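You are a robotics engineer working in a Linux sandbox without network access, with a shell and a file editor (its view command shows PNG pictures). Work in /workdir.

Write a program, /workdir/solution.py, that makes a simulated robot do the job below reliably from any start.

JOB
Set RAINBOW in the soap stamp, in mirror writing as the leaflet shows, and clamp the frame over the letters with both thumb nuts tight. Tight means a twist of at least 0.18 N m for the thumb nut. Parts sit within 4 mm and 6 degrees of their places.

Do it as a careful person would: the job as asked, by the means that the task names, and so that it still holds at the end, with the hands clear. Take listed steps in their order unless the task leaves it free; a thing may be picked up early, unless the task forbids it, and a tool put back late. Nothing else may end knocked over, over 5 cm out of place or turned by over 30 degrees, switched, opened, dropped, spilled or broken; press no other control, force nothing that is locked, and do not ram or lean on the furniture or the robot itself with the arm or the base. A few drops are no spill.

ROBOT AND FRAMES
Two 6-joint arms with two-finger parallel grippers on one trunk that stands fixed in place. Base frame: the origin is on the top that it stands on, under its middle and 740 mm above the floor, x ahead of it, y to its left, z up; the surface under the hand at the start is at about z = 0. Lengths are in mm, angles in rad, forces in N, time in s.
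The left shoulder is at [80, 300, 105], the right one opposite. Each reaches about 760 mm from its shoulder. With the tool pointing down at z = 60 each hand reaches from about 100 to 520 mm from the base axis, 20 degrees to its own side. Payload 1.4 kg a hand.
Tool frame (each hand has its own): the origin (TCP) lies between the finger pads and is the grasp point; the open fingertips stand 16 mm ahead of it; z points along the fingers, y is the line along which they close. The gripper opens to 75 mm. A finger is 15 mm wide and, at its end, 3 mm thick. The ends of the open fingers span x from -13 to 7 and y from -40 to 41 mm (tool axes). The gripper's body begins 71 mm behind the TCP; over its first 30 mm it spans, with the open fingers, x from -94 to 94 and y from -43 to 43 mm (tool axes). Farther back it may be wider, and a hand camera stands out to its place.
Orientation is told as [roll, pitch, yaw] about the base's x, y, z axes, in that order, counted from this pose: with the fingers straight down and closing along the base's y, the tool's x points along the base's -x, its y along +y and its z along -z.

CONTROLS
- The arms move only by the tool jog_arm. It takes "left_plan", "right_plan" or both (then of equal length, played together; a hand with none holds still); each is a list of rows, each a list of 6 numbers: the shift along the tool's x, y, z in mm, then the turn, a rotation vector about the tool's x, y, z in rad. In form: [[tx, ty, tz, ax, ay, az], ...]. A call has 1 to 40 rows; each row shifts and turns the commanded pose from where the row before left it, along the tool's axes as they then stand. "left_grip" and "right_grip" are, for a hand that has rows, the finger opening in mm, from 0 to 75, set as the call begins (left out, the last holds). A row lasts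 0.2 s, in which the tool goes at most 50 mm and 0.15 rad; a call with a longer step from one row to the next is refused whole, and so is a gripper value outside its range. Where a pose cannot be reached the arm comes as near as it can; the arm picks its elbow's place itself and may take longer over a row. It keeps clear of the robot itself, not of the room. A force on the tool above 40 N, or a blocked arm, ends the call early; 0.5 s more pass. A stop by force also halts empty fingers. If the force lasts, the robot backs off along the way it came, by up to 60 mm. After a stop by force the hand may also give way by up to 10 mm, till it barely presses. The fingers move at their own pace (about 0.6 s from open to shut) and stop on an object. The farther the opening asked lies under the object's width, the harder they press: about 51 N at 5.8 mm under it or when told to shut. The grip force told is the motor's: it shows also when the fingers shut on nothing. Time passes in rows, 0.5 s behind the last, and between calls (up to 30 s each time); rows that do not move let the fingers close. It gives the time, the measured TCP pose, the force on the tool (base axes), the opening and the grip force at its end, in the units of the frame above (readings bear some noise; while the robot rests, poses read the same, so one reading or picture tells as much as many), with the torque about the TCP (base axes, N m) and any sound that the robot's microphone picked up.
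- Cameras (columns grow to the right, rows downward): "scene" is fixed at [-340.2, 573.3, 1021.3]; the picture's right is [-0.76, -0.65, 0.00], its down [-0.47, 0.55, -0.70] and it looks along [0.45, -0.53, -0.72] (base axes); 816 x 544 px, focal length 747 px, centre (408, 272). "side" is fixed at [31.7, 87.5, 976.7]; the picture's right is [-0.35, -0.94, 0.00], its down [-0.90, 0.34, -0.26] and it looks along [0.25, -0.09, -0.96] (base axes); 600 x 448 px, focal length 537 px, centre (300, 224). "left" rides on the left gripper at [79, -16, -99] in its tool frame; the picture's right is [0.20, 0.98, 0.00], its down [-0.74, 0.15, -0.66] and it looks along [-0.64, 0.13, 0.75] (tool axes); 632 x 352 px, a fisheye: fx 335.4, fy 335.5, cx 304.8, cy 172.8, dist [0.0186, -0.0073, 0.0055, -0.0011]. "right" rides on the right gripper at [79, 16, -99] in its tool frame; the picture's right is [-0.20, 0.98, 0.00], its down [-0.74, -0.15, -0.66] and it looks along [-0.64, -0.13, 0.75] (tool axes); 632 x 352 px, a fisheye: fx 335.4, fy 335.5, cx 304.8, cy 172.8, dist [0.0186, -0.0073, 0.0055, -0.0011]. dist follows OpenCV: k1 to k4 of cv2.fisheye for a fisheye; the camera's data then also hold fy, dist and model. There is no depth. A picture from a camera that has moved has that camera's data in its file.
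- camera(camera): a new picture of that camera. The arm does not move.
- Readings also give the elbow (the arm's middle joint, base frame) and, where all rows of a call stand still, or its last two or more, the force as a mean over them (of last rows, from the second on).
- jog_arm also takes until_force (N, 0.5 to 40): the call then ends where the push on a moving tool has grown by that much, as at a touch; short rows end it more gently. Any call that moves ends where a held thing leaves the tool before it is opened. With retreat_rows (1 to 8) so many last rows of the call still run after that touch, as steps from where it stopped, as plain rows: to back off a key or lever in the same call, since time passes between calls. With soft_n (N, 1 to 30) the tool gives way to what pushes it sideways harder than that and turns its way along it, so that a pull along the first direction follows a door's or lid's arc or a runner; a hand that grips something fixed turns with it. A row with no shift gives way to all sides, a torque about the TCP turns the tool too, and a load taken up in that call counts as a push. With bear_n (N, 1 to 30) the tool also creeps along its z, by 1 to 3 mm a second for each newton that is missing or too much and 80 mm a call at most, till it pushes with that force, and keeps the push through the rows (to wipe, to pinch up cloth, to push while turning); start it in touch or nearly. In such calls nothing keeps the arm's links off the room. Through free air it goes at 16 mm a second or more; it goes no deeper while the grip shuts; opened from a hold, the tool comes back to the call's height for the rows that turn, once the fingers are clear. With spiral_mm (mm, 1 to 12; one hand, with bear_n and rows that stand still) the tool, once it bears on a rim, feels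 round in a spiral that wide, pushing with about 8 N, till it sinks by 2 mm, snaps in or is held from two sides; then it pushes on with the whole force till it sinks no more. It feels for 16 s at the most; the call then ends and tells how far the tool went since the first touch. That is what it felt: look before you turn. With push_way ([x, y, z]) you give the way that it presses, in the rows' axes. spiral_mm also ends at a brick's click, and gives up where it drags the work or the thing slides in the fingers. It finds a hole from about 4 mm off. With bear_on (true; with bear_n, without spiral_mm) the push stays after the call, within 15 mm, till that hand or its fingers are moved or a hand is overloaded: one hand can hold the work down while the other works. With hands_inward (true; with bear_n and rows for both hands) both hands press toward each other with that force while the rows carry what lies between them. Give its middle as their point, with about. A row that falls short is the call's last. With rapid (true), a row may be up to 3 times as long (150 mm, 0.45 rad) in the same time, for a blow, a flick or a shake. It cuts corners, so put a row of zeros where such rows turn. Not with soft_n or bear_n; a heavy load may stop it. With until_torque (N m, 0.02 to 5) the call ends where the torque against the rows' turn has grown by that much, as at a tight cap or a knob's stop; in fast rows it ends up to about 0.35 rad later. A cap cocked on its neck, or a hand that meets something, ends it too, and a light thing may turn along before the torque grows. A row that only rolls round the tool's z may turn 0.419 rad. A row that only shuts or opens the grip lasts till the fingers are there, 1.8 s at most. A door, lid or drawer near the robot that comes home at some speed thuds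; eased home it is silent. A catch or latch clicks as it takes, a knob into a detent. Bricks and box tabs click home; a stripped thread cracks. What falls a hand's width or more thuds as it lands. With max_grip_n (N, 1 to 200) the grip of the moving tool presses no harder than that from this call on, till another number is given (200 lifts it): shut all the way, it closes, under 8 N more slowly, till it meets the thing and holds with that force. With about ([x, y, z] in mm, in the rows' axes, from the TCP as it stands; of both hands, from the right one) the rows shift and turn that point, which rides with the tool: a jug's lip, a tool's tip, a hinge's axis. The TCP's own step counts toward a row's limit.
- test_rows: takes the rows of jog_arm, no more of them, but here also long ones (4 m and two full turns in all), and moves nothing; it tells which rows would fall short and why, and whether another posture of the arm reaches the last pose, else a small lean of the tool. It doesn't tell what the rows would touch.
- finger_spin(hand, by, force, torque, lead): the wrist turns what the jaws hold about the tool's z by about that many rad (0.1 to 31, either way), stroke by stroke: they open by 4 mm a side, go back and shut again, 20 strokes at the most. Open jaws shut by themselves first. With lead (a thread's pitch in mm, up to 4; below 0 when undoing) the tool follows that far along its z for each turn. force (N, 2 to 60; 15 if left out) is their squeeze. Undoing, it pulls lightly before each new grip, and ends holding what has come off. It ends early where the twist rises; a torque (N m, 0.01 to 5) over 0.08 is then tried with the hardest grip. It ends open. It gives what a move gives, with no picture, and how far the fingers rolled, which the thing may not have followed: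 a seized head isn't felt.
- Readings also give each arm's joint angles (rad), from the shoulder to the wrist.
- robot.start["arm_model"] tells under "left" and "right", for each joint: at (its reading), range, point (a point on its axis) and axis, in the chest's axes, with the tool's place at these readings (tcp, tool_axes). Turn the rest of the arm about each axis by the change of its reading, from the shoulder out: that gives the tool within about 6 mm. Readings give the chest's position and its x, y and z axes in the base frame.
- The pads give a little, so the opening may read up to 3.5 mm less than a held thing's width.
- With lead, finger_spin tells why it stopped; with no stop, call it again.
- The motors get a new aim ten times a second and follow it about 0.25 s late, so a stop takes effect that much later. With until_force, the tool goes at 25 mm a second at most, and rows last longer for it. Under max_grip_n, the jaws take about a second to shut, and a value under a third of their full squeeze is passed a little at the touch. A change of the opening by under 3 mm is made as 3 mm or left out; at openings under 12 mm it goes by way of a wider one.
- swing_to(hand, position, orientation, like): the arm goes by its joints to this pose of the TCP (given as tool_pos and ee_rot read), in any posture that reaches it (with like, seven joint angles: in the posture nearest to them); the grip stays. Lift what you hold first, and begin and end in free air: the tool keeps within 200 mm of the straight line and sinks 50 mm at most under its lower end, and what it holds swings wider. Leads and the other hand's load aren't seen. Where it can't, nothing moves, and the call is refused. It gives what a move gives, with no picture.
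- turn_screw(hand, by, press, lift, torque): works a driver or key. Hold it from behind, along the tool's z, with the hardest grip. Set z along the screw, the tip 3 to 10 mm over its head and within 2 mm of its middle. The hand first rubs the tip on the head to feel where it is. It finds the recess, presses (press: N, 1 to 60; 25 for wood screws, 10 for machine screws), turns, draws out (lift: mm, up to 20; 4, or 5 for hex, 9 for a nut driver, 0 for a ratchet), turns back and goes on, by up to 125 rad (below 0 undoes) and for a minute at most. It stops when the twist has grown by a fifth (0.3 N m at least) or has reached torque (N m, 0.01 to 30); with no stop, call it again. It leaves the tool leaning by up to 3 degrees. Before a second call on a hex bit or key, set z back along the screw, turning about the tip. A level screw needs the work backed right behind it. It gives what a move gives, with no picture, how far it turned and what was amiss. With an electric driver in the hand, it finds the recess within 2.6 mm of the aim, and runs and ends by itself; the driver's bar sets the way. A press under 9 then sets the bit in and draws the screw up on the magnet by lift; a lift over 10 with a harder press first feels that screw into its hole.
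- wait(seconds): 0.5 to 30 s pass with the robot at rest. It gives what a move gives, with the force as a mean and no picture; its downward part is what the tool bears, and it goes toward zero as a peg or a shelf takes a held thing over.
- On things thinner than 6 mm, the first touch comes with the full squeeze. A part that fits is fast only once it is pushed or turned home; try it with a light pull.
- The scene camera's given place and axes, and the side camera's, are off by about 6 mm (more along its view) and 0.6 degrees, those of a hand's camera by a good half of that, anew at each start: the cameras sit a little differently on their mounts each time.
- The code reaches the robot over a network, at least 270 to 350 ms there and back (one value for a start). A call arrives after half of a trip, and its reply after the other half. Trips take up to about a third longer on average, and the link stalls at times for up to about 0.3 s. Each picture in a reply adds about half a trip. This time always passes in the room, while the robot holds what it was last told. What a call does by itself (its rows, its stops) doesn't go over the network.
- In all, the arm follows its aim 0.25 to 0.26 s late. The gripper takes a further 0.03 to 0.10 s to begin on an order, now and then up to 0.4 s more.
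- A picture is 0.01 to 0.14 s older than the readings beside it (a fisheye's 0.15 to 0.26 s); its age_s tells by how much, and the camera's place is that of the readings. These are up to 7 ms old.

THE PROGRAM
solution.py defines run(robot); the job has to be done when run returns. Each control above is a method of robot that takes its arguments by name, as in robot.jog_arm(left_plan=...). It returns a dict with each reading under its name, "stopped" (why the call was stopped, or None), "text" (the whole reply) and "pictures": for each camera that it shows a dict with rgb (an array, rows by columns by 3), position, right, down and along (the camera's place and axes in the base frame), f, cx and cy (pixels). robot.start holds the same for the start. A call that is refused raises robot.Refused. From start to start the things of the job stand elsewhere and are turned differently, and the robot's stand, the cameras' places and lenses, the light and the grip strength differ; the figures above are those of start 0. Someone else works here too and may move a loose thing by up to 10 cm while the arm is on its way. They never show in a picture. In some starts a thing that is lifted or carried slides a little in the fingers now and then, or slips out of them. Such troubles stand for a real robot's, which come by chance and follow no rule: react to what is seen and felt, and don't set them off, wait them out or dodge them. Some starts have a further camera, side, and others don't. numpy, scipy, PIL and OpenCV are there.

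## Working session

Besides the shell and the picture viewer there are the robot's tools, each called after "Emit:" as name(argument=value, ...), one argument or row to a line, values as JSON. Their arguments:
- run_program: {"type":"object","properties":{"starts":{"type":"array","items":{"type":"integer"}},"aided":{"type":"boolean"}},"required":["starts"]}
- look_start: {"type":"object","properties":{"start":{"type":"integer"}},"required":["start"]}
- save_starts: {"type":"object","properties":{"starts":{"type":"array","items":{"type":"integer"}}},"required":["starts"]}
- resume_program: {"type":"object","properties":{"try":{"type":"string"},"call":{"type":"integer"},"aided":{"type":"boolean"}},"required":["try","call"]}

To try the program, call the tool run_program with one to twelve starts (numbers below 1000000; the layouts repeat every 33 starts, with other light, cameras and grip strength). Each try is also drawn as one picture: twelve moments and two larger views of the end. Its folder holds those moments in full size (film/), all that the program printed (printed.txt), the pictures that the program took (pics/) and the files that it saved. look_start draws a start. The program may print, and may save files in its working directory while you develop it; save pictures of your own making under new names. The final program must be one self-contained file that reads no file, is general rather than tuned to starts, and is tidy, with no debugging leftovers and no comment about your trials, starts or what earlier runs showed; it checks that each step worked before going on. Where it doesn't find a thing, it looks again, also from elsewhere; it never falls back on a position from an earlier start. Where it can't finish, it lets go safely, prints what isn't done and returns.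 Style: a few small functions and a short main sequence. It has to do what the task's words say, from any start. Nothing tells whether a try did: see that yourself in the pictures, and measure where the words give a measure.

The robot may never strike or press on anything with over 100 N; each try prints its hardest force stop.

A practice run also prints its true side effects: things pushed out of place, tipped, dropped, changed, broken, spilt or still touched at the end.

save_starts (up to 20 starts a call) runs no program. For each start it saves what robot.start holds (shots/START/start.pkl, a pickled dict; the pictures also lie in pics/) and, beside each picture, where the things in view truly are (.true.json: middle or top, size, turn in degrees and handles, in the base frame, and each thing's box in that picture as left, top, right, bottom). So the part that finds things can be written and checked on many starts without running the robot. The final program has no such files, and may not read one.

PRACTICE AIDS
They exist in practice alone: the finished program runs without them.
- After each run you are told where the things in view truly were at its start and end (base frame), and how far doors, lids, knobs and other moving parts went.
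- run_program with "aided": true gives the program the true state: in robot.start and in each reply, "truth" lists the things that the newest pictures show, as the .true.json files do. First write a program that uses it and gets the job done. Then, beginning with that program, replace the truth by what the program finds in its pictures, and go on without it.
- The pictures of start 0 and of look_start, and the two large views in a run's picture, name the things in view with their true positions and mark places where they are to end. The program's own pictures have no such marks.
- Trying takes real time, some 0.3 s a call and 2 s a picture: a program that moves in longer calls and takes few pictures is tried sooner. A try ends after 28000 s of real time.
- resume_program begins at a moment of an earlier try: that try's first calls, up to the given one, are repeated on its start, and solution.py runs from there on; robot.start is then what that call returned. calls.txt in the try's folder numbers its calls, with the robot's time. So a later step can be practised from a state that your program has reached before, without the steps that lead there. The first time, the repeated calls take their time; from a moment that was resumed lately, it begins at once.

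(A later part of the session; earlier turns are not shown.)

```bash
cd /workdir; ls; wc -l src/*.py; cat src/a_geo.py src/b_shape.py
```

```text
pics
runs
shots
solution.py
src
start0
w
   80 src/a_geo.py
  118 src/b_shape.py
  240 src/c_view.py
  180 src/d_arm.py
  172 src/e_world.py
  131 src/f_plan.py
   94 src/g_grasp.py
  141 src/h_skill.py
   16 src/y_main.py
   61 src/z_debug.py
 1233 total
import functools

import cv2
import numpy as np
from scipy import ndimage
from scipy.spatial import ConvexHull
from scipy.spatial.transform import Rotation

X, Y, Z = np.eye(3)
DEG = np.pi / 180


# ---------------------------------------------------------------- geometry

def pose(place=(0, 0, 0), turn=(0, 0, 0)):
    """4x4 poses from places and rotation vectors; leading axes broadcast."""
    place, turn = np.broadcast_arrays(np.asarray(place, float), np.asarray(turn, float))
    out = np.zeros(place.shape[:-1] + (4, 4))
    out[..., :3, :3] = Rotation.from_rotvec(turn.reshape(-1, 3).copy()).as_matrix().reshape(turn.shape + (3,))
    out[..., :3, 3], out[..., 3, 3] = place, 1
    return out


def turn(axis, angle):
    return pose(turn=np.multiply.outer(angle, axis))


def twist(six):
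    return pose(six[..., :3], six[..., 3:])


def untwist(m):
    return np.concatenate([m[..., :3, 3], Rotation.from_matrix(m[..., :3, :3]).as_rotvec()], -1)


def grid(*axes):
    return np.stack(np.meshgrid(*axes, indexing="ij"), -1).reshape(-1, len(axes)).astype(float)


def carry(m, points):
    return points @ np.swapaxes(m[..., :3, :3], -1, -2) + m[..., None, :3, 3]


def between(a, b, steps):
    """Poses on the straight way from a (left out) to b."""
    return a @ twist(np.linspace(0, 1, steps + 1)[1:, None] * untwist(inv(a) @ b))


inv, norm = np.linalg.inv, np.linalg.norm
DOWN = turn(Y, np.pi)


# ---------------------------------------------------------------- kinematics

LINKS = pose([(0, 0, 0), (20, 0, 0), (0, 0, 264), (-60, 0, 245), (0, 0, 74), (0, 0, 0), (44, 0, 166.25)])
AXES = [Z, Y, Y, Y, X, Z]
LOW, HIGH = np.array([(-2.5, -1.536, 0.35, -1.536, -1.536, -2.059), (2.5, 2.059, 3.054, 1.536, 1.536, 2.059)])


def forward(q, joints=6):
    """The tool's pose in the arm's own frame, or that of one of its links."""
    m = np.eye(4)
    for i in range(joints):
        m = m @ LINKS[i] @ turn(AXES[i], q[..., i])
    return m @ LINKS[joints]


def inverse(m):
    """The joint angles for poses in the arm's own frame, elbow up."""
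    x, y, z = np.moveaxis((m @ inv(LINKS[6]))[..., :3, 3], -1, 0)
    swing = np.arctan2(y, x)
    r = turn(Z, -swing) @ m
    pitch = np.arctan2(r[..., 0, 2], r[..., 2, 2]) % (2 * np.pi)
    out, up = np.hypot(x, y) - 20 - 74 * np.sin(pitch), z - 74 * np.cos(pitch)
    upper, fore = 264, np.hypot(60, 245)
    bend = np.arccos(np.clip((out ** 2 + up ** 2 - upper ** 2 - fore ** 2) / (2 * upper * fore), -1, 1))
    shoulder = np.arctan2(out, up) - np.arctan2(fore * np.sin(bend), upper + fore * np.cos(bend))
    elbow = bend + np.arctan2(60, 245)
    return np.stack([swing, shoulder, elbow, pitch - shoulder - elbow,
                     np.arcsin(np.clip(-r[..., 1, 2], -1, 1)), np.arctan2(r[..., 1, 0], r[..., 1, 1])], -1)


# ---------------------------------------------------------------- shapes

def box(x, y, low, high):
    return grid((-x / 2, x / 2), (-y / 2, y / 2), (low, high))


def disc(radius, low, high, x=0, sides=16):
    angle, z = grid(np.arange(sides) * 2 * np.pi / sides, (low, high)).T
    return np.c_[x + radius * np.cos(angle), radius * np.sin(angle), z]


def unit(v):
    return v / (norm(v, axis=-1, keepdims=True) + 1e-12)


def depth(solid, points):
    """How far points lie outside a convex solid that is given by its planes."""
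    return (points @ solid[:, :3].T + solid[:, 3]).max(-1)


def edge_samples(corners, step):
    """Rows of (point, tangent, normal of one face, normal of the other) along a convex solid's edges."""
    hull, rows = ConvexHull(corners), []
    for i, j in ((i, j) for i, near in enumerate(hull.neighbors) for j in near if i < j):
        left, right = hull.equations[[i, j], :3]
        a, b = corners[np.intersect1d(*hull.simplices[[i, j]])]
        count = max(1, round(norm(b - a) / step)) if left @ right < 0.999 else 0
        rows += [(a + (b - a) * (k + 0.75) / (count + 0.5), unit(b - a), left, right) for k in range(count)]
    return np.array(rows)


def face_samples(corners, step):
    """Rows of (point, normal) spread evenly over a convex solid."""
    hull = ConvexHull(corners)
    a, b, c = np.swapaxes(corners[hull.simplices], 0, 1)
    share = np.cumsum(np.r_[0, norm(np.cross(b - a, c - a), axis=1) / 2 / step ** 2])
    n = np.arange(0.5, share[-1])
    face, part = np.divmod(np.interp(n, share, np.arange(len(share))), 1)
    k, u, v = face.astype(int), np.sqrt(part)[:, None], (n * 0.618 % 1)[:, None]
    return np.stack([a[k] + u * (b[k] - a[k] + v * (c[k] - b[k])), hull.equations[k, :3]], 1)


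class Shape:
    """A rigid body of convex parts. `patches` paint the faces inside them in another colour."""

    def __init__(self, colour, parts, step, holes=(), patches=(), rests=(np.eye(4),)):
        planes = lambda corners: np.unique(ConvexHull(corners).equations.round(6), axis=0)
        self.colour, self.parts, self.step, self.corners = colour, parts, step, np.vstack(parts)
        self.solids = [planes(part) for part in parts]
        self.middle = (self.corners.min(0) + self.corners.max(0)) / 2
        self.radius = norm(self.corners - self.middle, axis=1).max()
        self.skin = self.exposed([face_samples(part, step) for part in parts])
        self.outline = edge_samples(self.corners, step * 1.5)
        self.edges = self.exposed([edge_samples(part, min(step / 2, 4)) for part in parts])
        for hole in holes:
            rim = edge_samples(hole, 3)
            rim[:, 2:] = np.where(abs(rim[:, 2:, 2:]) > 0.9, rim[:, 2:], 0)
            self.edges = np.vstack([self.edges, rim[rim[:, 2:, 2].any(1)]])
        self.paint = np.full(len(self.skin), COLOURS.index(colour))
        for other, patch in patches:
            self.paint[depth(planes(patch), self.skin[:, 0]) < 0.1] = COLOURS.index(other)
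        self.rests = np.array([pose(-Z * carry(rest, self.corners)[:, 2].min()) @ rest for rest in rests])

    def exposed(self, samples):
        """Drops the samples of each part that touch another part."""
        return np.vstack([rows[np.all([(depth(solid, rows[:, 0]) > 0.05) | (i == j)
                                       for j, solid in enumerate(self.solids)], 0)] for i, rows in enumerate(samples)])


HUES = dict(red=(0.37, 0.275), orange=(0.235, 0.335), yellow=(0.075, 0.37), green=(-0.235, 0.18), teal=(-0.21, -0.06),
            blue=(-0.08, -0.21), purple=(0.12, -0.11), brass=(0.14, 0.32), wood=(0.06, 0.135), grey=(0, 0.035))
WOOD = np.float32([125, 98, 68])
COLOURS = [*HUES, "white", "black", "beech"]

LETTERS = dict(R=("red", 13), A=("orange", 14), I=("yellow", 10), N=("green", 14), B=("teal", 13), O=("blue", 14),
               W=("purple", 17))
TALL, FLOOR, DECK, POCKET, STUD, STUD_TOP = 29, 17, 22, 98, 88, 40


def block_shape(colour, width):
    rests = [np.eye(4), turn(X, np.pi)] + [turn(axis, side * angle * DEG) for axis, angle in ((Y, 90), (X, 100))
                                           for side in (1, -1)]
    return Shape(colour, [box(width, 20, 6, TALL), box(width, 28, 0, 6)], 3.6, rests=rests,
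                 patches=[("white", box(20, 22, TALL, TALL + 1))])


@functools.cache
def fingers(opening):
    """Both fingers in the tool's frame, from their cross-sections."""
    cuts = [(16, (-5, 4.2), (0, 2.2)), (8, (-13, 5.8), (0, 4.2)), (-10.4, (-29.3, 5.8), (0.9, 7.6)),
            (-50.4, (-65.3, 5.8), (3.4, 24.2))]
    cuts = [grid(x, y, [z]) + Y * opening / 2 for z, x, y in cuts]
    shape = Shape("black", [np.vstack(pair) * (1, side, 1) for pair in zip(cuts, cuts[1:]) for side in (1, -1)], 6)
    shape.outline = shape.edges = shape.edges[shape.edges[:, 0, 2] > -42]
    return shape


@functools.cache
def hand_points(opening):
    """Points on the hand's outside in the tool's frame: fingers, their carriers, body, camera and wrist."""
    parts = [box(96, opening + 80, -72, -52) - 42 * X, box(102, 94, -101, -72) - 43 * X,
             box(34, 66, -125, -86) + 80 * X, disc(38, -250, -101, -44, 8)]
    parts = fingers(opening).parts + parts
    return np.vstack(parts + [edge_samples(part, np.interp(part[:, 2].min(), (-70, -10), (25, 3)))[:, 0] for part in parts])


HAND_HULL = hand_points(34)[ConvexHull(hand_points(34)).vertices]
WINDOW = box(99, 21.7, 0, 8)
STAMP = Shape("white", [box(210, 44, 0, DECK)] + [disc(2.7, DECK, STUD_TOP, x, 8) for x in (-STUD, STUD)], 11,
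              holes=[box(POCKET, 29.2, FLOOR, DECK)])
FRAME = Shape("black", [box(204, 40, 0, 8)], 9, holes=[WINDOW], patches=[("wood", WINDOW)])
NUT = Shape("brass", [disc(12.5, 0, 12)], 3.6, patches=[("black", disc(2.5, 0, 12))])
RACK = Shape("beech", [box(216, 44, 0, 12)], 11)
PALM = Shape("black", [box(102, 150, -101, -54) - 43 * X], 40)
TRUNK = Shape("black", [disc(50, 0, 90), disc(30, 90, 600)], 60)
FOOT = Shape("black", [box(76, 204, 0, 4), disc(48, 4, 150)], 40)
```

```bash
cd /workdir; cat src/c_view.py src/d_arm.py
```

```text
# ---------------------------------------------------------------- pictures

def hue(rgb):
    r, g, b = np.moveaxis(rgb / (rgb.sum(-1, keepdims=True) + 6), -1, 0)
    return np.stack([(r - g) / 2 ** 0.5, (r + g - 2 * b) / 6 ** 0.5], -1)


def ramp(value, start, end):
    return np.clip((value - start) / (end - start), 0, 1)


def colour_maps(rgb, cast):
    """For each of COLOURS, how well each pixel fits it. The wooden top, of about the hue `cast`, is the white balance."""
    rgb = cv2.GaussianBlur(rgb, (0, 0), 0.6)
    glare = ramp(rgb[..., 0], 238, 248) * ramp(rgb[..., 1] - rgb[..., 2], 20, 35)
    wood = np.float32((norm(hue(rgb) - cast, axis=-1) < 0.04) & (rgb.sum(-1) > 110))[..., None]
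    mean = ((rgb * wood).sum((0, 1)) + 1000 * WOOD) / (wood.sum() + 1000)
    top = (cv2.blur(rgb * wood, (91, 91)) + 0.05 * mean) / (cv2.blur(wood, (91, 91))[..., None] + 0.05)
    tint, light = hue(rgb * WOOD / mean), rgb.sum(-1) / top.sum(-1)
    centres = dict(HUES, wood=hue(top * WOOD / mean))
    far = np.array([((tint - np.float32(centre)) ** 2).sum(-1) for centre in centres.values()])
    maps = np.exp((far.min(0) - far) / 0.0015)
    maps = dict(zip(HUES, maps / maps.sum(0)))
    maps["yellow"], maps["brass"] = (np.maximum(maps[one] + 0.6 * maps[other], glare)
                                     for one, other in (("yellow", "brass"), ("brass", "yellow")))
    pale = maps["wood"] * ramp(light, 1.5, 1.9)
    maps["wood"] = maps["wood"] - pale
    maps["white"] = cv2.morphologyEx(maps["grey"] * ramp(light, 0.7, 1.1) + pale, cv2.MORPH_CLOSE, np.ones((3, 3)))
    maps["black"] = (maps["grey"] + maps["wood"] * ramp(light, 0.5, 0.35)) * ramp(light, 1.15, 0.85)
    maps["beech"] = maps["wood"] * ramp(light, 1.05, 1.2)
    return np.float32(list(maps.values()))


CONTRASTS = np.float32([(0.58, 0.58, 0.58), (1.4, -1.4, 0), (0.8, 0.8, -1.6)]).T


def line_maps(rgb):
    """For each of eight directions, how near each pixel is to a clear edge that runs that way (0 to 1)."""
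    level = cv2.GaussianBlur(rgb, (0, 0), 0.9) @ CONTRASTS
    down, right = np.gradient(level, axis=(0, 1)) / np.sqrt(level[..., :1].clip(0) + 30)
    doubled = ((down - 1j * right) ** 2).sum(-1)
    strength, maps = np.minimum(np.sqrt(abs(doubled)) * 1.2, 1) ** 2, []
    for angle in np.arange(8) * np.pi / 4:
        near = np.float32(strength * np.exp(3 * np.cos(np.angle(doubled) - angle) - 3))
        for _ in range(8):
            near = np.maximum(near, 0.75 * cv2.dilate(near, None))
        maps.append(cv2.GaussianBlur(near, (0, 0), 1))
    return np.array(maps)


def camera_pose(picture):
    axes = np.transpose([picture["right"], picture["down"], picture["along"]])
    return pose(picture["position"], Rotation.from_matrix(axes).as_rotvec())


class View:
    """A fisheye picture. place(x) is the camera's pose for the estimator's state x."""

    def __init__(self, picture, place, cast):
        self.rgb, self.place = np.float32(picture["rgb"]), place
        self.focal = np.array([picture["f"], picture["fy"]])
        self.centre, self.bend = np.array([picture["cx"], picture["cy"]]), picture["dist"]
        self.maps, self.lines = colour_maps(self.rgb, cast), line_maps(self.rgb)
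        self.rays = self.pixel_rays()
        self.free = np.pad(np.full(np.subtract(self.rays.shape[:2], 2), 1e4, np.float32), 1)
        self.layers, self.near, self.seen = {}, self.free, set()

    def stretch(self, angle):
        return angle * np.polyval([*self.bend[::-1], 1], angle ** 2)

    def project(self, points):
        off = np.hypot(points[..., :1], points[..., 1:2]) + 1e-9
        return points[..., :2] * (self.stretch(np.arctan2(off, points[..., 2:])) / off) * self.focal + self.centre

    def pixel_rays(self):
        """The line of sight of every second pixel."""
        flat = (np.stack(np.indices(self.rgb.shape[:2])[::-1, ::2, ::2], -1) + 0.5 - self.centre) / self.focal
        angles = np.linspace(0, 1.5, 400)
        angle = np.interp(norm(flat, axis=-1, keepdims=True), self.stretch(angles), angles)
        return np.float32(np.concatenate([unit(flat) * np.sin(angle), np.cos(angle)], -1))

    def pixels(self, points):
        """Rows and columns of points in the camera's frame, and whether nothing known hides them."""
        at = (self.project(points) + 0.5).astype(int)
        row, column = at[..., 1].clip(0, self.rgb.shape[0] - 1), at[..., 0].clip(0, self.rgb.shape[1] - 1)
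        return row, column, np.einsum("...i,...i", points, points) < self.near[row // 2, column // 2] ** 2

    def sample(self, at):
        flat = np.float32(at).reshape(len(at), -1, 2)
        return cv2.remap(self.rgb, flat, None, cv2.INTER_LINEAR).reshape(at.shape[:-1] + (3,))

    def draw(self, key, shape, place, margin):
        """Notes how far away a shape, grown by the margin, stands in each pixel."""
        layer = self.layers[key] = self.free.copy()
        for part, solid in zip(shape.parts, shape.solids):
            corners = carry(place, part)
            middle = corners.mean(0)
            sine = (norm(corners - middle, axis=1).max() + 2 * margin) / norm(middle)
            cone = self.rays @ unit(middle) > (np.sqrt(1 - sine ** 2) if sine < 1 else -1)
            hit = first_hit(solid @ inv(place) - (0, 0, 0, margin), np.zeros(3), self.rays[cone])
            layer[cone] = np.minimum(layer[cone], hit)

    def focus(self, key):
        """From now on, everything drawn but this counts as hiding what lies behind it."""
        self.near = np.min([self.free] + [layer for other, layer in self.layers.items() if other is not key], 0)


def first_hit(solid, eye, rays):
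    """After how many of its lengths each ray from the eye enters a convex solid; inf if never."""
    rate = rays @ solid[:, :3].T + 1e-12
    cross = -(solid[:, :3] @ eye + solid[:, 3]) / rate
    enter, leave = np.where(rate < 0, cross, 0).max(1), np.where(rate > 0, cross, np.inf).min(1)
    return np.where(enter < leave, enter, np.inf)


def faces(eye, points, normals):
    return eye @ normals.T - (points * normals).sum(1)


def match(view, shape, poses):
    """For poses in the camera's frame: how well the shape's colours fill its outline and stop there (-1 to 1),
    and the share of it that is in sight."""
    eye = inv(poses)[:, :3, 3]
    points, normals = np.swapaxes(shape.skin, 0, 1)
    facing = faces(eye, points, normals).clip(0)
    row, column, clear = view.pixels(carry(poses, points))
    seen = facing * clear
    inside = (seen * view.maps[shape.paint, row, column]).sum(1) / (seen.sum(1) + 1e-6)
    points, _, left, right = np.swapaxes(shape.outline, 0, 1)
    row, column, clear = view.pixels(carry(poses, points + (left + right) * shape.step * 0.5))
    brink = clear * (faces(eye, points, left) * faces(eye, points, right) < 0)
    outside = (brink * view.maps[COLOURS.index(shape.colour), row, column]).sum(1) / (brink.sum(1) + 1)
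    return inside - outside, seen.sum(1) / (facing.sum(1) + 1e-6)


def showing(edges, eye):
    """Which edges face the eye; blunt ones show only as part of the outline."""
    points, _, left, right = np.swapaxes(edges, 0, 1)
    one, other = faces(eye, points, left) > 0, faces(eye, points, right) > 0
    return np.where((left * right).sum(1) > 0.6, one != other, one | other)


def merit(view, shape, poses):
    """How well both the colours and the edges of a shape fit at these poses in the camera's frame."""
    fit, share = match(view, shape, poses)
    edges = shape.edges[::1 + len(shape.edges) // 160]
    points = carry(poses, edges[:, 0])
    way = view.project(carry(poses, edges[:, 0] + edges[:, 1])) - view.project(points)
    slant = np.round(np.arctan2(way[..., 1], way[..., 0]) * 8 / np.pi).astype(int) % 8
    row, column, clear = view.pixels(points)
    shown = clear * showing(edges, inv(poses)[:, :3, 3])
    return (fit + (shown * view.lines[slant, row, column]).sum(1) / (shown.sum(1) + 5)) * share ** 0.25 / 2


def climb(view, shape, poses, vary, to_camera=np.eye(4), rounds=11, count=90):
    """The best fitting pose near the given ones, and its worth; vary(poses, random numbers) makes new ones."""
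    for i in range(rounds + 1):
        worth = merit(view, shape, to_camera @ poses)
        best = poses[np.argsort(-worth)[:6]]
        poses = np.vstack([best, vary(best[np.arange(count) % len(best)], RANDOM.normal(0, 0.76 ** i, (count, 6)))])
    return best[0], worth.max()


def nudge(poses, six, shape):
    """Shifts poses and turns them about the shape's middle, in the axes that they are given in."""
    middles = carry(poses, shape.middle[None])[..., 0, :]
    return pose(middles + six[..., :3], six[..., 3:]) @ pose(-middles) @ poses


def resting(shape, spots, count):
    """Random resting poses with the shape's middle over one of the spots; it stands upright in many."""
    rests = shape.rests[RANDOM.integers(-2, len(shape.rests), count).clip(0)]
    turns = np.outer(RANDOM.uniform(-np.pi, np.pi, count), Z)
    centred = pose(-carry(rests, shape.middle[None])[:, 0] * (1, 1, 0)) @ rests
    return pose(spots[RANDOM.integers(len(spots), size=count)], turns) @ centred


def search(view, camera, shape, spots):
    """The best fitting resting poses of a shape over the given spots of the top, with their worth."""
    to_camera, found = inv(camera), []
    shows = cv2.blur(view.maps[COLOURS.index(shape.colour)], (int(shape.step * 3),) * 2) > 0.4
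    shows &= cv2.blur(view.maps[COLOURS.index("wood")], (int(shape.radius + 60),) * 2) > 0.15
    row, column, clear = view.pixels(carry(to_camera, spots + Z * shape.middle[2]))
    spots = spots[shows[row, column] & clear]
    if len(spots) < 3:
        return found
    poses = resting(shape, spots, 500 * int(np.clip(len(spots) / 20, 3, 12)))
    fit, share = np.hstack([match(view, shape, to_camera @ some) for some in np.split(poses, len(poses) // 500)])
    worth = fit * np.sqrt(share)
    poses = poses[np.argsort(-worth)][:(worth > 0.25).sum()]
    steps = shape.step * np.array([1, 1, 0, 0, 0, 1.5 / shape.radius])
    while len(poses) and len(found) < 4:
        middles, upright = carry(poses, shape.middle[None])[:, 0], poses[:, 2, 2] > 0.9
        close = (norm(middles - middles[0], axis=1) < max(25, shape.radius * 0.4)) & (upright == upright[0])
        found.append(climb(view, shape, poses[close][:200], lambda m, six: nudge(m, six * steps, shape), to_camera))
        poses = poses[~close]
    return sorted(found, key=lambda item: -item[1])


def visible_edges(view, shape, place, height):
    """Points and tangents of the edges that show with the shape at this place in the camera's frame.
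    height(points) tells how far its points lie over the top, which hides the lowest edges."""
    eye = inv(place)[:3, 3]
    points, tangents = shape.edges[:, 0], shape.edges[:, 1]
    keep = showing(shape.edges, eye) & (height(points) > 2.5) & view.pixels(carry(place, points))[2]
    for solid in shape.solids:
        keep &= first_hit(solid + (0, 0, 0, 0.3), eye, points - eye) > 1
    return points[keep], tangents[keep]


def edge_offsets(view, at, across, reach):
    """How far from each pixel, along its normal, the nearest clear edge lies, and how strong it is."""
    offsets = np.arange(-reach - 1.5, reach + 1.6, 0.5)
    along = np.multiply.outer([-1.2, 0, 1.2], across[:, ::-1] * (1, -1))
    strips = view.sample(at[:, None, None] + offsets[:, None, None] * across[:, None, None] + along.swapaxes(0, 1)[:, None])
    level = strips.mean(2) @ CONTRASTS
    slope = level[:, 3:-1] - level[:, 1:-3] + (level[:, 4:] - level[:, :-4]) / 2
    strength = norm(slope, axis=-1) / np.sqrt(level[:, 2:-2, 0] + 30)
    before, here, after, offsets = strength[:, :-2], strength[:, 1:-1], strength[:, 2:], offsets[3:-3]
    peak = here * ((here >= before) & (here > after))
    best = np.arange(len(at)), (np.minimum(peak, 3 + peak / 5) * np.exp(-(offsets / reach) ** 2)).argmax(1)
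    fine = (before - after)[best] / ((before + after - 2 * here)[best] - 1e-9)
    return offsets[best[1]] + fine.clip(-1, 1) / 4, peak[best]


def edge_terms(view, shape, place, points, tangents, reach):
    """The normal equations for the twist that lays these edge points on the picture's edges, and the share
    of them that lie on one."""
    at = view.project(carry(place, points))
    across = unit(view.project(carry(place, points + tangents * 0.1)) - at)[:, ::-1] * (-1, 1)
    offset, strength = edge_offsets(view, at, across, reach)
    rate = ((view.project(carry(place @ twist(np.eye(6) * 1e-3), points)) - at) * across).sum(-1) * 1e3
    weight = (strength / 2 - 0.3).clip(0, 1) / (1 + (3 * offset / reach) ** 2)
    weight *= 2 * min(1, 40 / (weight.sum() + 1e-9))
    return rate * weight @ rate.T, rate @ (weight * offset), np.mean((strength > 1) & (abs(offset) < 0.9))


RANDOM = np.random.default_rng(0)


# ---------------------------------------------------------------- belief and arms

class Trouble(Exception):
    """A step did not work out."""


class Belief:
    """One Gaussian over all that is not known exactly (a Kalman filter), in parts of six numbers."""

    def __init__(self):
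        self.x, self.cov = np.zeros(0), np.zeros((0, 0))

    def add(self, sigma, mean=0):
        self.x, self.cov = np.pad(self.x, (0, 6)), np.pad(self.cov, (0, 6))
        part = slice(len(self.x) - 6, len(self.x))
        self.reset(part, sigma)
        self.x[part] = mean
        return part

    def reset(self, part, sigma, keep=0.0):
        self.x[part] *= keep
        self.cov[part] *= keep
        self.cov[:, part] *= keep
        self.cov[part, part] += (1 - keep ** 2) * np.diag(np.square(sigma))

    def loosen(self, part, sigma):
        self.cov[part, part] += np.diag(np.square(sigma))

    def linearise(self, place, x):
        places = place(x + np.eye(len(x) + 1, len(x)) * 1e-4)
        return places[-1], untwist(inv(places[-1]) @ places[:-1]).T * 1e4

    def weigh(self, x, rate, firmness, pull):
        """The state and covariance after a measurement with these normal equations, linearised at x,
        and how surprising it is."""
        spread = rate @ self.cov @ rate.T
        mix = inv(np.eye(6) + firmness @ spread)
        push, gain = mix @ (pull + firmness @ rate @ (x - self.x)), self.cov @ rate.T
        cov = self.cov - gain @ mix @ firmness @ gain.T
        return self.x + gain @ push, (cov + cov.T) / 2, push @ spread @ push


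FRICTION = np.array([9, 18, 18, 19, 20, 16]) * 1e-3    # how far each joint trails its aim
BACKLASH = np.array([3.5, 1.7, 0, 2.6, 2.6, 1.7]) * 1e-3
SAG = np.array([0, 4, 2, 0, 0, 0]) * 1e-3
JITTER = np.array([1.3, 1.3, 1.3, 2, 2, 2]) * 1e-3


class Arm:
    """Moves an arm by its true pose: the readings, corrected by errors that the belief learns from pictures."""

    def __init__(self, robot, side, belief):
        self.robot, self.side, self.belief = robot, side, belief
        self.sign = 1 if side == "right" else -1
        self.mirror = np.array([self.sign, 1, 1, 1, self.sign, self.sign])
        self.base = pose((60, -300 * self.sign, 105))
        self.offsets = belief.add(np.array([0.5, 0.7, 0.9, 3, 2.5, 3.5]) * DEG, np.array([0, 0.4, 0.3, 0, 0, 0]) * DEG)
        self.footing = belief.add([1.5, 2, 2.5, 0.008, 0.01, 0.004], [-2, 0, 4, 0, -DEG, 0])
        self.lens = belief.add([2.5, 2.5, 4.5, 0.005, 0.005, 0.005])
        self.jitter = belief.add(JITTER)
        self.aim, self.adrift, self.held, self.casts = None, True, None, []
        self.read(robot.start)
        self.first, self.mount = self.q, inv(self.base @ forward(self.q)) @ camera_pose(robot.start["pictures"][side])

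    def read(self, reply):
        self.reply, self.opening = reply, reply[self.side + "_opening"]
        turned = Rotation.from_euler("xyz", reply[self.side + "_ee_rot"]).as_rotvec()
        self.locate(pose(reply[self.side + "_tool_pos"], turned) @ DOWN)

    def locate(self, reading):
        q = inverse(inv(self.base) @ reading)
        self.aim = q if self.aim is None else self.aim
        self.q = q - BACKLASH * np.tanh((self.aim - q) / 0.006)

    def origin(self, x):
        """The arm's own frame. Whatever the joints' offsets, the tool starts near where it is read."""
        read, shifted = (forward(self.first + offsets)[..., :3, 3] for offsets in (0, x[..., self.offsets]))
        return self.base @ pose(read) @ twist(x[..., self.footing]) @ pose(-shifted)

    def tool(self, q=None, x=None):
        q, x = self.q if q is None else q, self.belief.x if x is None else x
        return self.origin(x) @ forward(q + x[..., self.offsets] + x[..., self.jitter])

    def pose(self, x=None):
        return self.tool(x=x)

    def solve(self, places):
        x = self.belief.x
        return inverse(inv(self.origin(x)) @ places) - x[self.offsets] - x[self.jitter]

    def leeway(self, q):
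        """How far joint angles stay within their limits, with room for the aim to lead them."""
        return np.minimum(q - LOW, HIGH - q).min(-1) - 0.05

    def raised(self, places, heights):
        """Joint angles for poses lifted straight up; the tool leans outward where the wrist needs that."""
        places = pose(np.multiply.outer(heights, Z)) @ places
        for _ in range(10):
            q = self.solve(places)
            over = np.maximum(q[..., 3] - HIGH[3] + 0.05, 0)[..., None]
            if over.max() < 0.005:
                break
            lean = np.stack([np.sin(q[..., 0]), -np.cos(q[..., 0]), 0 * q[..., 0]], -1) * np.minimum(over * 0.4, 0.15)
            places = pose(places[..., :3, 3], lean) @ pose(-places[..., :3, 3]) @ places
        return q

    def rows(self, aims):
        """Rows for jog_arm that lead through these joint aims."""
        aims = np.vstack([self.aim, aims])
        counts = np.ceil(abs(np.diff(aims, axis=0)) @ (0.55, 0.55, 0.5, 0.3, 0.25, 0.1) / 0.045
                         + 1e-6).clip(np.ceil(abs(np.diff(aims, axis=0)).sum(1) / 0.145))
        places = forward(np.vstack([aims[:1]] + [np.linspace(a, b, int(n) + 1)[1:] for a, b, n in zip(aims, aims[1:], counts)]))
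        return untwist(inv(places[:-1]) @ places[1:]).tolist()

    def play(self, aims, rest=2, grip=None, **options):
        aims = np.clip(aims, LOW + 0.003, HIGH - 0.003)
        rows = self.rows(aims) + [[0] * 6] * rest
        if grip is not None:
            options[self.side + "_grip"] = float(np.clip(grip, 0, 75))
        self.aim = aims[-1]
        for i in range(0, len(rows), 40):
            reply = self.robot.jog_arm(**{self.side + "_plan": rows[i:i + 40]}, **options)
            if reply["stopped"] or "short by" in reply["text"]:
                self.resume(reply)
                raise Trouble(f"the {self.side} arm was stopped: {reply['stopped'] or 'out of reach'}")
        self.read(reply)

    def resume(self, reply):
        """Takes up a reply after which the arm's aim is known only roughly."""
        self.aim, self.adrift = None, True
        self.read(reply)

    def realign(self):
        """In free air: sets the aim to a known value again."""
        q, s = np.clip(self.q, LOW + 0.03, HIGH - 0.03), self.sign
        place = self.base @ forward(q)
        reply = self.robot.swing_to(hand=self.side, position=place[:3, 3].tolist(),
                                    orientation=Rotation.from_matrix((place @ DOWN)[:3, :3]).as_euler("xyz").tolist(),
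                                    like=[s * q[0], q[1], 0, q[2], q[3], np.pi / 2 + s * q[4], s * q[5]])
        self.aim, self.adrift = q, False
        self.read(reply)

    def follow(self, path, **options):
        """Leads the joints along a path, with each aim ahead of it by the joint's friction."""
        lead, aims, band = self.aim + SAG - self.q, [], FRICTION + BACKLASH
        for before, q in zip(np.vstack([self.q, path]), path):
            lead = np.clip(lead + 15 * (q - before), -band, band)
            aims.append(q + lead - SAG)
        self.play(aims, **options)

    def glide(self, *places, step=4, **options):
        """Moves the tool in straight lines through the poses, about step mm a row."""
        ways = [between(a, b, 1 + int(norm(untwist(inv(a) @ b) * (1, 1, 1, 60, 60, 60)) / step))
                for a, b in zip((self.tool(), *places), places)]
        self.follow(self.raised(np.vstack(ways), 0), **options)

    def settle(self, place, tries=2):
        """Comes to rest at a pose exactly: a fading shake frees the joints from their friction."""
        shake = np.outer(np.repeat(np.linspace(1.5, 0.6, 8) * (-1) ** np.arange(8), 2), FRICTION * (1, 1, -1, 1, 1, 1))
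        goal = self.raised(place, 0)
        aim = goal - SAG
        for _ in range(tries):
            self.play(np.vstack([aim + shake, aim]))
            if norm((self.tool() - place)[:3, 3]) < 0.7:
                break
            aim = aim + 0.8 * (goal - self.q)

    def grip(self, opening, force=200):
        """Sets the fingers; the arm stops pressing on anything."""
        self.follow([self.q], rest=5, grip=opening, max_grip_n=force)

    def view(self):
        picture = self.robot.camera(camera=self.side)["pictures"][self.side]
        self.locate(camera_pose(picture) @ inv(self.mount))
        self.belief.reset(self.jitter, JITTER, keep=0.6)
        self.casts.append(np.median(hue(np.float32(picture["rgb"][:120])), axis=(0, 1)))
        q = self.q
        return View(picture, lambda x: self.tool(q, x) @ self.mount @ twist(x[..., self.lens]), np.median(self.casts, axis=0))
```

```bash
cd /workdir; cat src/e_world.py
```

```text
# ---------------------------------------------------------------- things and looking

STROKES = dict(    # the letters that have a right way up, seen from above; a face spans -10 to 10 both ways
    R=[(6, -7), (6, 6), (3, 7), (-2, 7), (-5, 5), (-5, 2), (-2, 0), (6, -0.5), (-1, -0.5), (-5.5, -7)],
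    A=[(-6, -6.5), (0, 6.5), (6, -6.5), (4.3, -2.7), (-4.3, -2.7)],
    B=[(6, 0.6), (-3, 0.6), (-5, 3.5), (-3, 6.5), (4, 7), (6, 5.5), (6, -5.5), (3, -7), (-3, -6.7), (-6, -3.5), (-3, 0.6)],
    W=[(-7, 6.3), (-3.6, -6.5), (0, 2.5), (3.6, -6.5), (7, 6.3)])
LOOSE, FLAT = np.array([40, 40, 2, 0.08, 0.08, 0.5]), np.array([40, 40, 0.3, 0.003, 0.003, 0.5])
IN_HAND = np.array([1.5, 0.3, 1.5, 0.015, 0.06, 0.015])
SHIFT = np.array([40, 40, 40, 1, 1, 1])
FARTHEST = np.array([14, 14, 14, 0.3, 0.3, 0.3])
HALF_TURN = turn(Z, np.pi)


class Thing:
    """Something on the top or in a hand. It is `sure` while the pictures show it where it is thought to be."""

    def __init__(self, name, shape, belief, sigma=LOOSE):
        self.name, self.shape, self.belief, self.sigma = name, shape, belief, sigma
        self.part = belief.add(sigma)
        self.anchor, self.holder, self.sure, self.worth, self.upright = None, None, False, 0, 0
        self.grasp, self.grudge = None, 0

    def put(self, anchor, sigma, holder=None):
        self.anchor, self.holder = anchor, holder
        self.belief.reset(self.part, sigma)

    def local(self, x=None):
        return nudge(self.anchor, (self.belief.x if x is None else x)[..., self.part], self.shape)

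    def pose(self, x=None):
        return self.holder.pose(x) @ self.local(x) if self.holder else self.local(x)

    def middle(self):
        return carry(self.pose(), self.shape.middle[None])[0]


def track(view, thing, least=0.45):
    """Fits a thing near where it is thought to be and updates the belief.
    Tells whether it is there, or None if too little of it is in sight."""
    belief, shape = thing.belief, thing.shape
    relative = lambda x: inv(view.place(x)) @ thing.pose(x)
    x = belief.x
    place, rate = belief.linearise(relative, x)
    view.focus(thing)
    if match(view, shape, place[None])[1] < 0.15:
        return None
    root = np.linalg.cholesky(inv(inv(rate @ belief.cov @ rate.T + np.eye(6) * 1e-9) + np.diag(FARTHEST ** -2)))
    guesses = place @ twist(RANDOM.normal(size=(400, 6)) @ root.T * np.linspace(0, 1.6, 400)[:, None])
    found, _ = climb(view, shape, guesses, lambda m, six: m @ twist(six @ root.T * 0.6))
    coarse = np.diag(np.repeat([1, shape.radius ** 2 / 9], 3))
    for reach in (0, 0, 3.5, 3, 2, 2):
        if reach:
            points, tangents = visible_edges(view, shape, place, lambda p: carry(thing.pose(x), p)[:, 2])
            if len(points) < 20:
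                return None
            firmness, pull, support = edge_terms(view, shape, place, points, tangents, reach)
        else:
            firmness, pull = coarse, coarse @ untwist(inv(place) @ found)
        x, cov, surprise = belief.weigh(x, rate, firmness, pull)
        place, rate = belief.linearise(relative, x)
    (fit,), (share,) = match(view, shape, place[None])
    note("track", view, thing, place, points, least, fit=fit, share=share, support=support, surprise=surprise)
    if fit < 0.3 or support < least or surprise > 30:
        return False if share > 0.5 else None
    belief.x, belief.cov, thing.worth = x, cov, max(thing.worth, merit(view, shape, place[None])[0])
    return True


def read_letter(view, block):
    """Gathers evidence on which way up a block's letter stands, and turns its pose round if need be."""
    place = inv(view.place(block.belief.x)) @ block.pose()
    face = grid(np.linspace(-8, 8, 13), np.linspace(-8.5, 8.5, 17))
    points = np.c_[face * (LETTERS[block.name][1] / 20, 1), np.full(len(face), TALL)]
    points = carry(place, points + grid((-0.8, 0, 0.8), (-0.8, 0, 0.8), [0])[:, None])
    if unit(place[:3, 3]) @ place[:3, 2] > -0.3 or view.pixels(points)[2].mean() < 0.95:
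        return
    strokes = np.array(STROKES[block.name])
    ink = np.linspace(strokes[:-1], strokes[1:], 12).reshape(-1, 2)
    drawn = np.exp(-norm((face[:, None] - ink) * (1, 1.4), axis=-1).min(1) ** 2 / 5)
    likeness = np.corrcoef(-view.sample(view.project(points)).sum(-1), [drawn, drawn[::-1]])[:-2, -2:].max(0)
    block.upright += (likeness[0] - likeness[1]) * (200 / norm(place[:3, 3])) ** 2
    note("letter", view, block, place, upright=block.upright)
    if block.upright < 0:
        block.anchor, block.upright = block.anchor @ HALF_TURN, -block.upright


class World:
    def __init__(self, robot):
        self.robot, self.belief = robot, Belief()
        self.arms = [Arm(robot, side, self.belief) for side in ("right", "left")]
        make = lambda name, shape, sigma=LOOSE: Thing(name, shape, self.belief, sigma)
        self.stamp, self.rack = make("stamp", STAMP, FLAT), make("rack", RACK, FLAT * (1, 1, 5, 5, 5, 1))
        self.frame = make("frame", FRAME, LOOSE * (1, 1, 0.5, 0.15, 0.15, 1))
        self.blocks = [make(letter, block_shape(*LETTERS[letter])) for letter in LETTERS]
        self.nuts = [make(f"nut {i}", NUT, LOOSE * (1, 1, 0.5, 0.25, 0.25, 0)) for i in (1, 2)]
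        self.things = [self.stamp, self.frame, *self.blocks, *self.nuts, self.rack]
        for arm in self.arms:
            arm.jaws = make("fingers", fingers(75))
            arm.jaws.put(np.eye(4), [0.1, 0.1, 0.1, 0, 0, 0], arm)
        self.own = [(TRUNK, pose(-30 * X))] + [(FOOT, pose(arm.base[:3, 3] * (1, 1, 0))) for arm in self.arms]
        self.spots = np.stack(np.meshgrid(np.arange(-60, 640, 4.0), np.arange(-680, 680, 4), 0, indexing="ij"), -1)[:, :, 0]
        self.votes, self.room = np.zeros(self.spots.shape[:2]), np.full(self.spots.shape[:2], 40.0)

    def standing(self):
        return [thing for thing in self.things if thing.anchor is not None and thing.holder not in self.arms]

    def draw(self, view, things):
        to_camera = inv(view.place(self.belief.x))
        for thing in things:
            view.layers.pop(thing, None)
            if thing.sure:
                view.draw(thing, thing.shape, to_camera @ thing.pose(), 1)

    def look(self, arm, *wanted):
        """Takes a picture with a hand camera, updates all that it shows and searches it for what is missing.
        Returns the view; its `seen` holds the things that were recognised."""
        view = arm.view()
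        for thing in wanted:
            self.belief.loosen(thing.part, IN_HAND if thing.holder in self.arms else np.minimum(thing.sigma, SHIFT / thing.shape.radius))
        if not arm.jaws.sure and arm.opening > 74:
            arm.jaws.sure = track(view, arm.jaws)
        for i, (shape, place) in enumerate(self.own + [(fingers(round(arm.opening)), arm.tool()), (PALM, arm.tool())]):
            view.draw(i, shape, inv(view.place(self.belief.x)) @ place, 1.2)
        self.draw(view, self.things)
        for thing in sorted(self.things, key=lambda thing: (not thing.sure, not thing.holder in self.arms, thing.shape.radius < 60)):
            there = None
            near = thing.sure and not thing.holder and norm(thing.middle() - view.place(self.belief.x)[:3, 3]) < 320
            if near or thing.sure and thing in wanted:
                there = track(view, thing)
            if there is False and thing is not self.stamp and not thing.holder:
                thing.sure, thing.worth = False, 0
            if thing.worth < 0.66 and not thing.holder and self.seek(view, thing):
                there = thing.sure = True
            self.draw(view, [thing] * (there is not None))
            if there:
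                view.seen.add(thing)
                if thing.name in STROKES:
                    read_letter(view, thing)
        note("look", view, self, arm, wanted, view.seen)
        return view

    def seek(self, view, thing):
        """Searches the top near a camera for a thing."""
        camera, spots = view.place(self.belief.x), self.spots.reshape(-1, 3)
        before = thing.anchor, self.belief.x.copy(), self.belief.cov.copy()
        view.focus(thing)
        for place, worth in search(view, camera, thing.shape, spots[norm(spots - camera[:3, 3], axis=1) < 380]):
            note("lead", thing, place, worth)
            if worth > max(0.45, thing.worth + 0.03) and match(view, thing.shape, (inv(camera) @ place)[None])[1] > 0.7:
                thing.put(place if place[0, 1] >= 0 else place @ HALF_TURN, thing.sigma)
                if track(view, thing, 0.6):
                    thing.upright = 0
                    return True
                thing.anchor, self.belief.x, self.belief.cov = before[0], before[1].copy(), before[2].copy()
        return False

    def chart(self, views):
        """Maps how far each spot of the top is from clutter, which is wherever the pictures do not show it bare."""
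        for view in views:
            self.draw(view, self.things)
            view.focus(None)
            row, column, clear = view.pixels(carry(inv(view.place(self.belief.x)), self.spots))
            self.votes += clear * (view.maps[COLOURS.index("wood"), row, column] - 0.4)
        for thing in self.standing():
            local = carry(inv(thing.pose()), self.spots + Z * thing.middle()[2])
            self.votes[depth(thing.shape.solids[0], local) < (18 if thing is self.stamp else 8)] = 9
        clutter = ndimage.binary_opening(self.votes < 0, np.ones((3, 3)))
        self.room = 4 * (ndimage.distance_transform_edt(~clutter) - ndimage.distance_transform_edt(clutter))
        note("chart", self)
```

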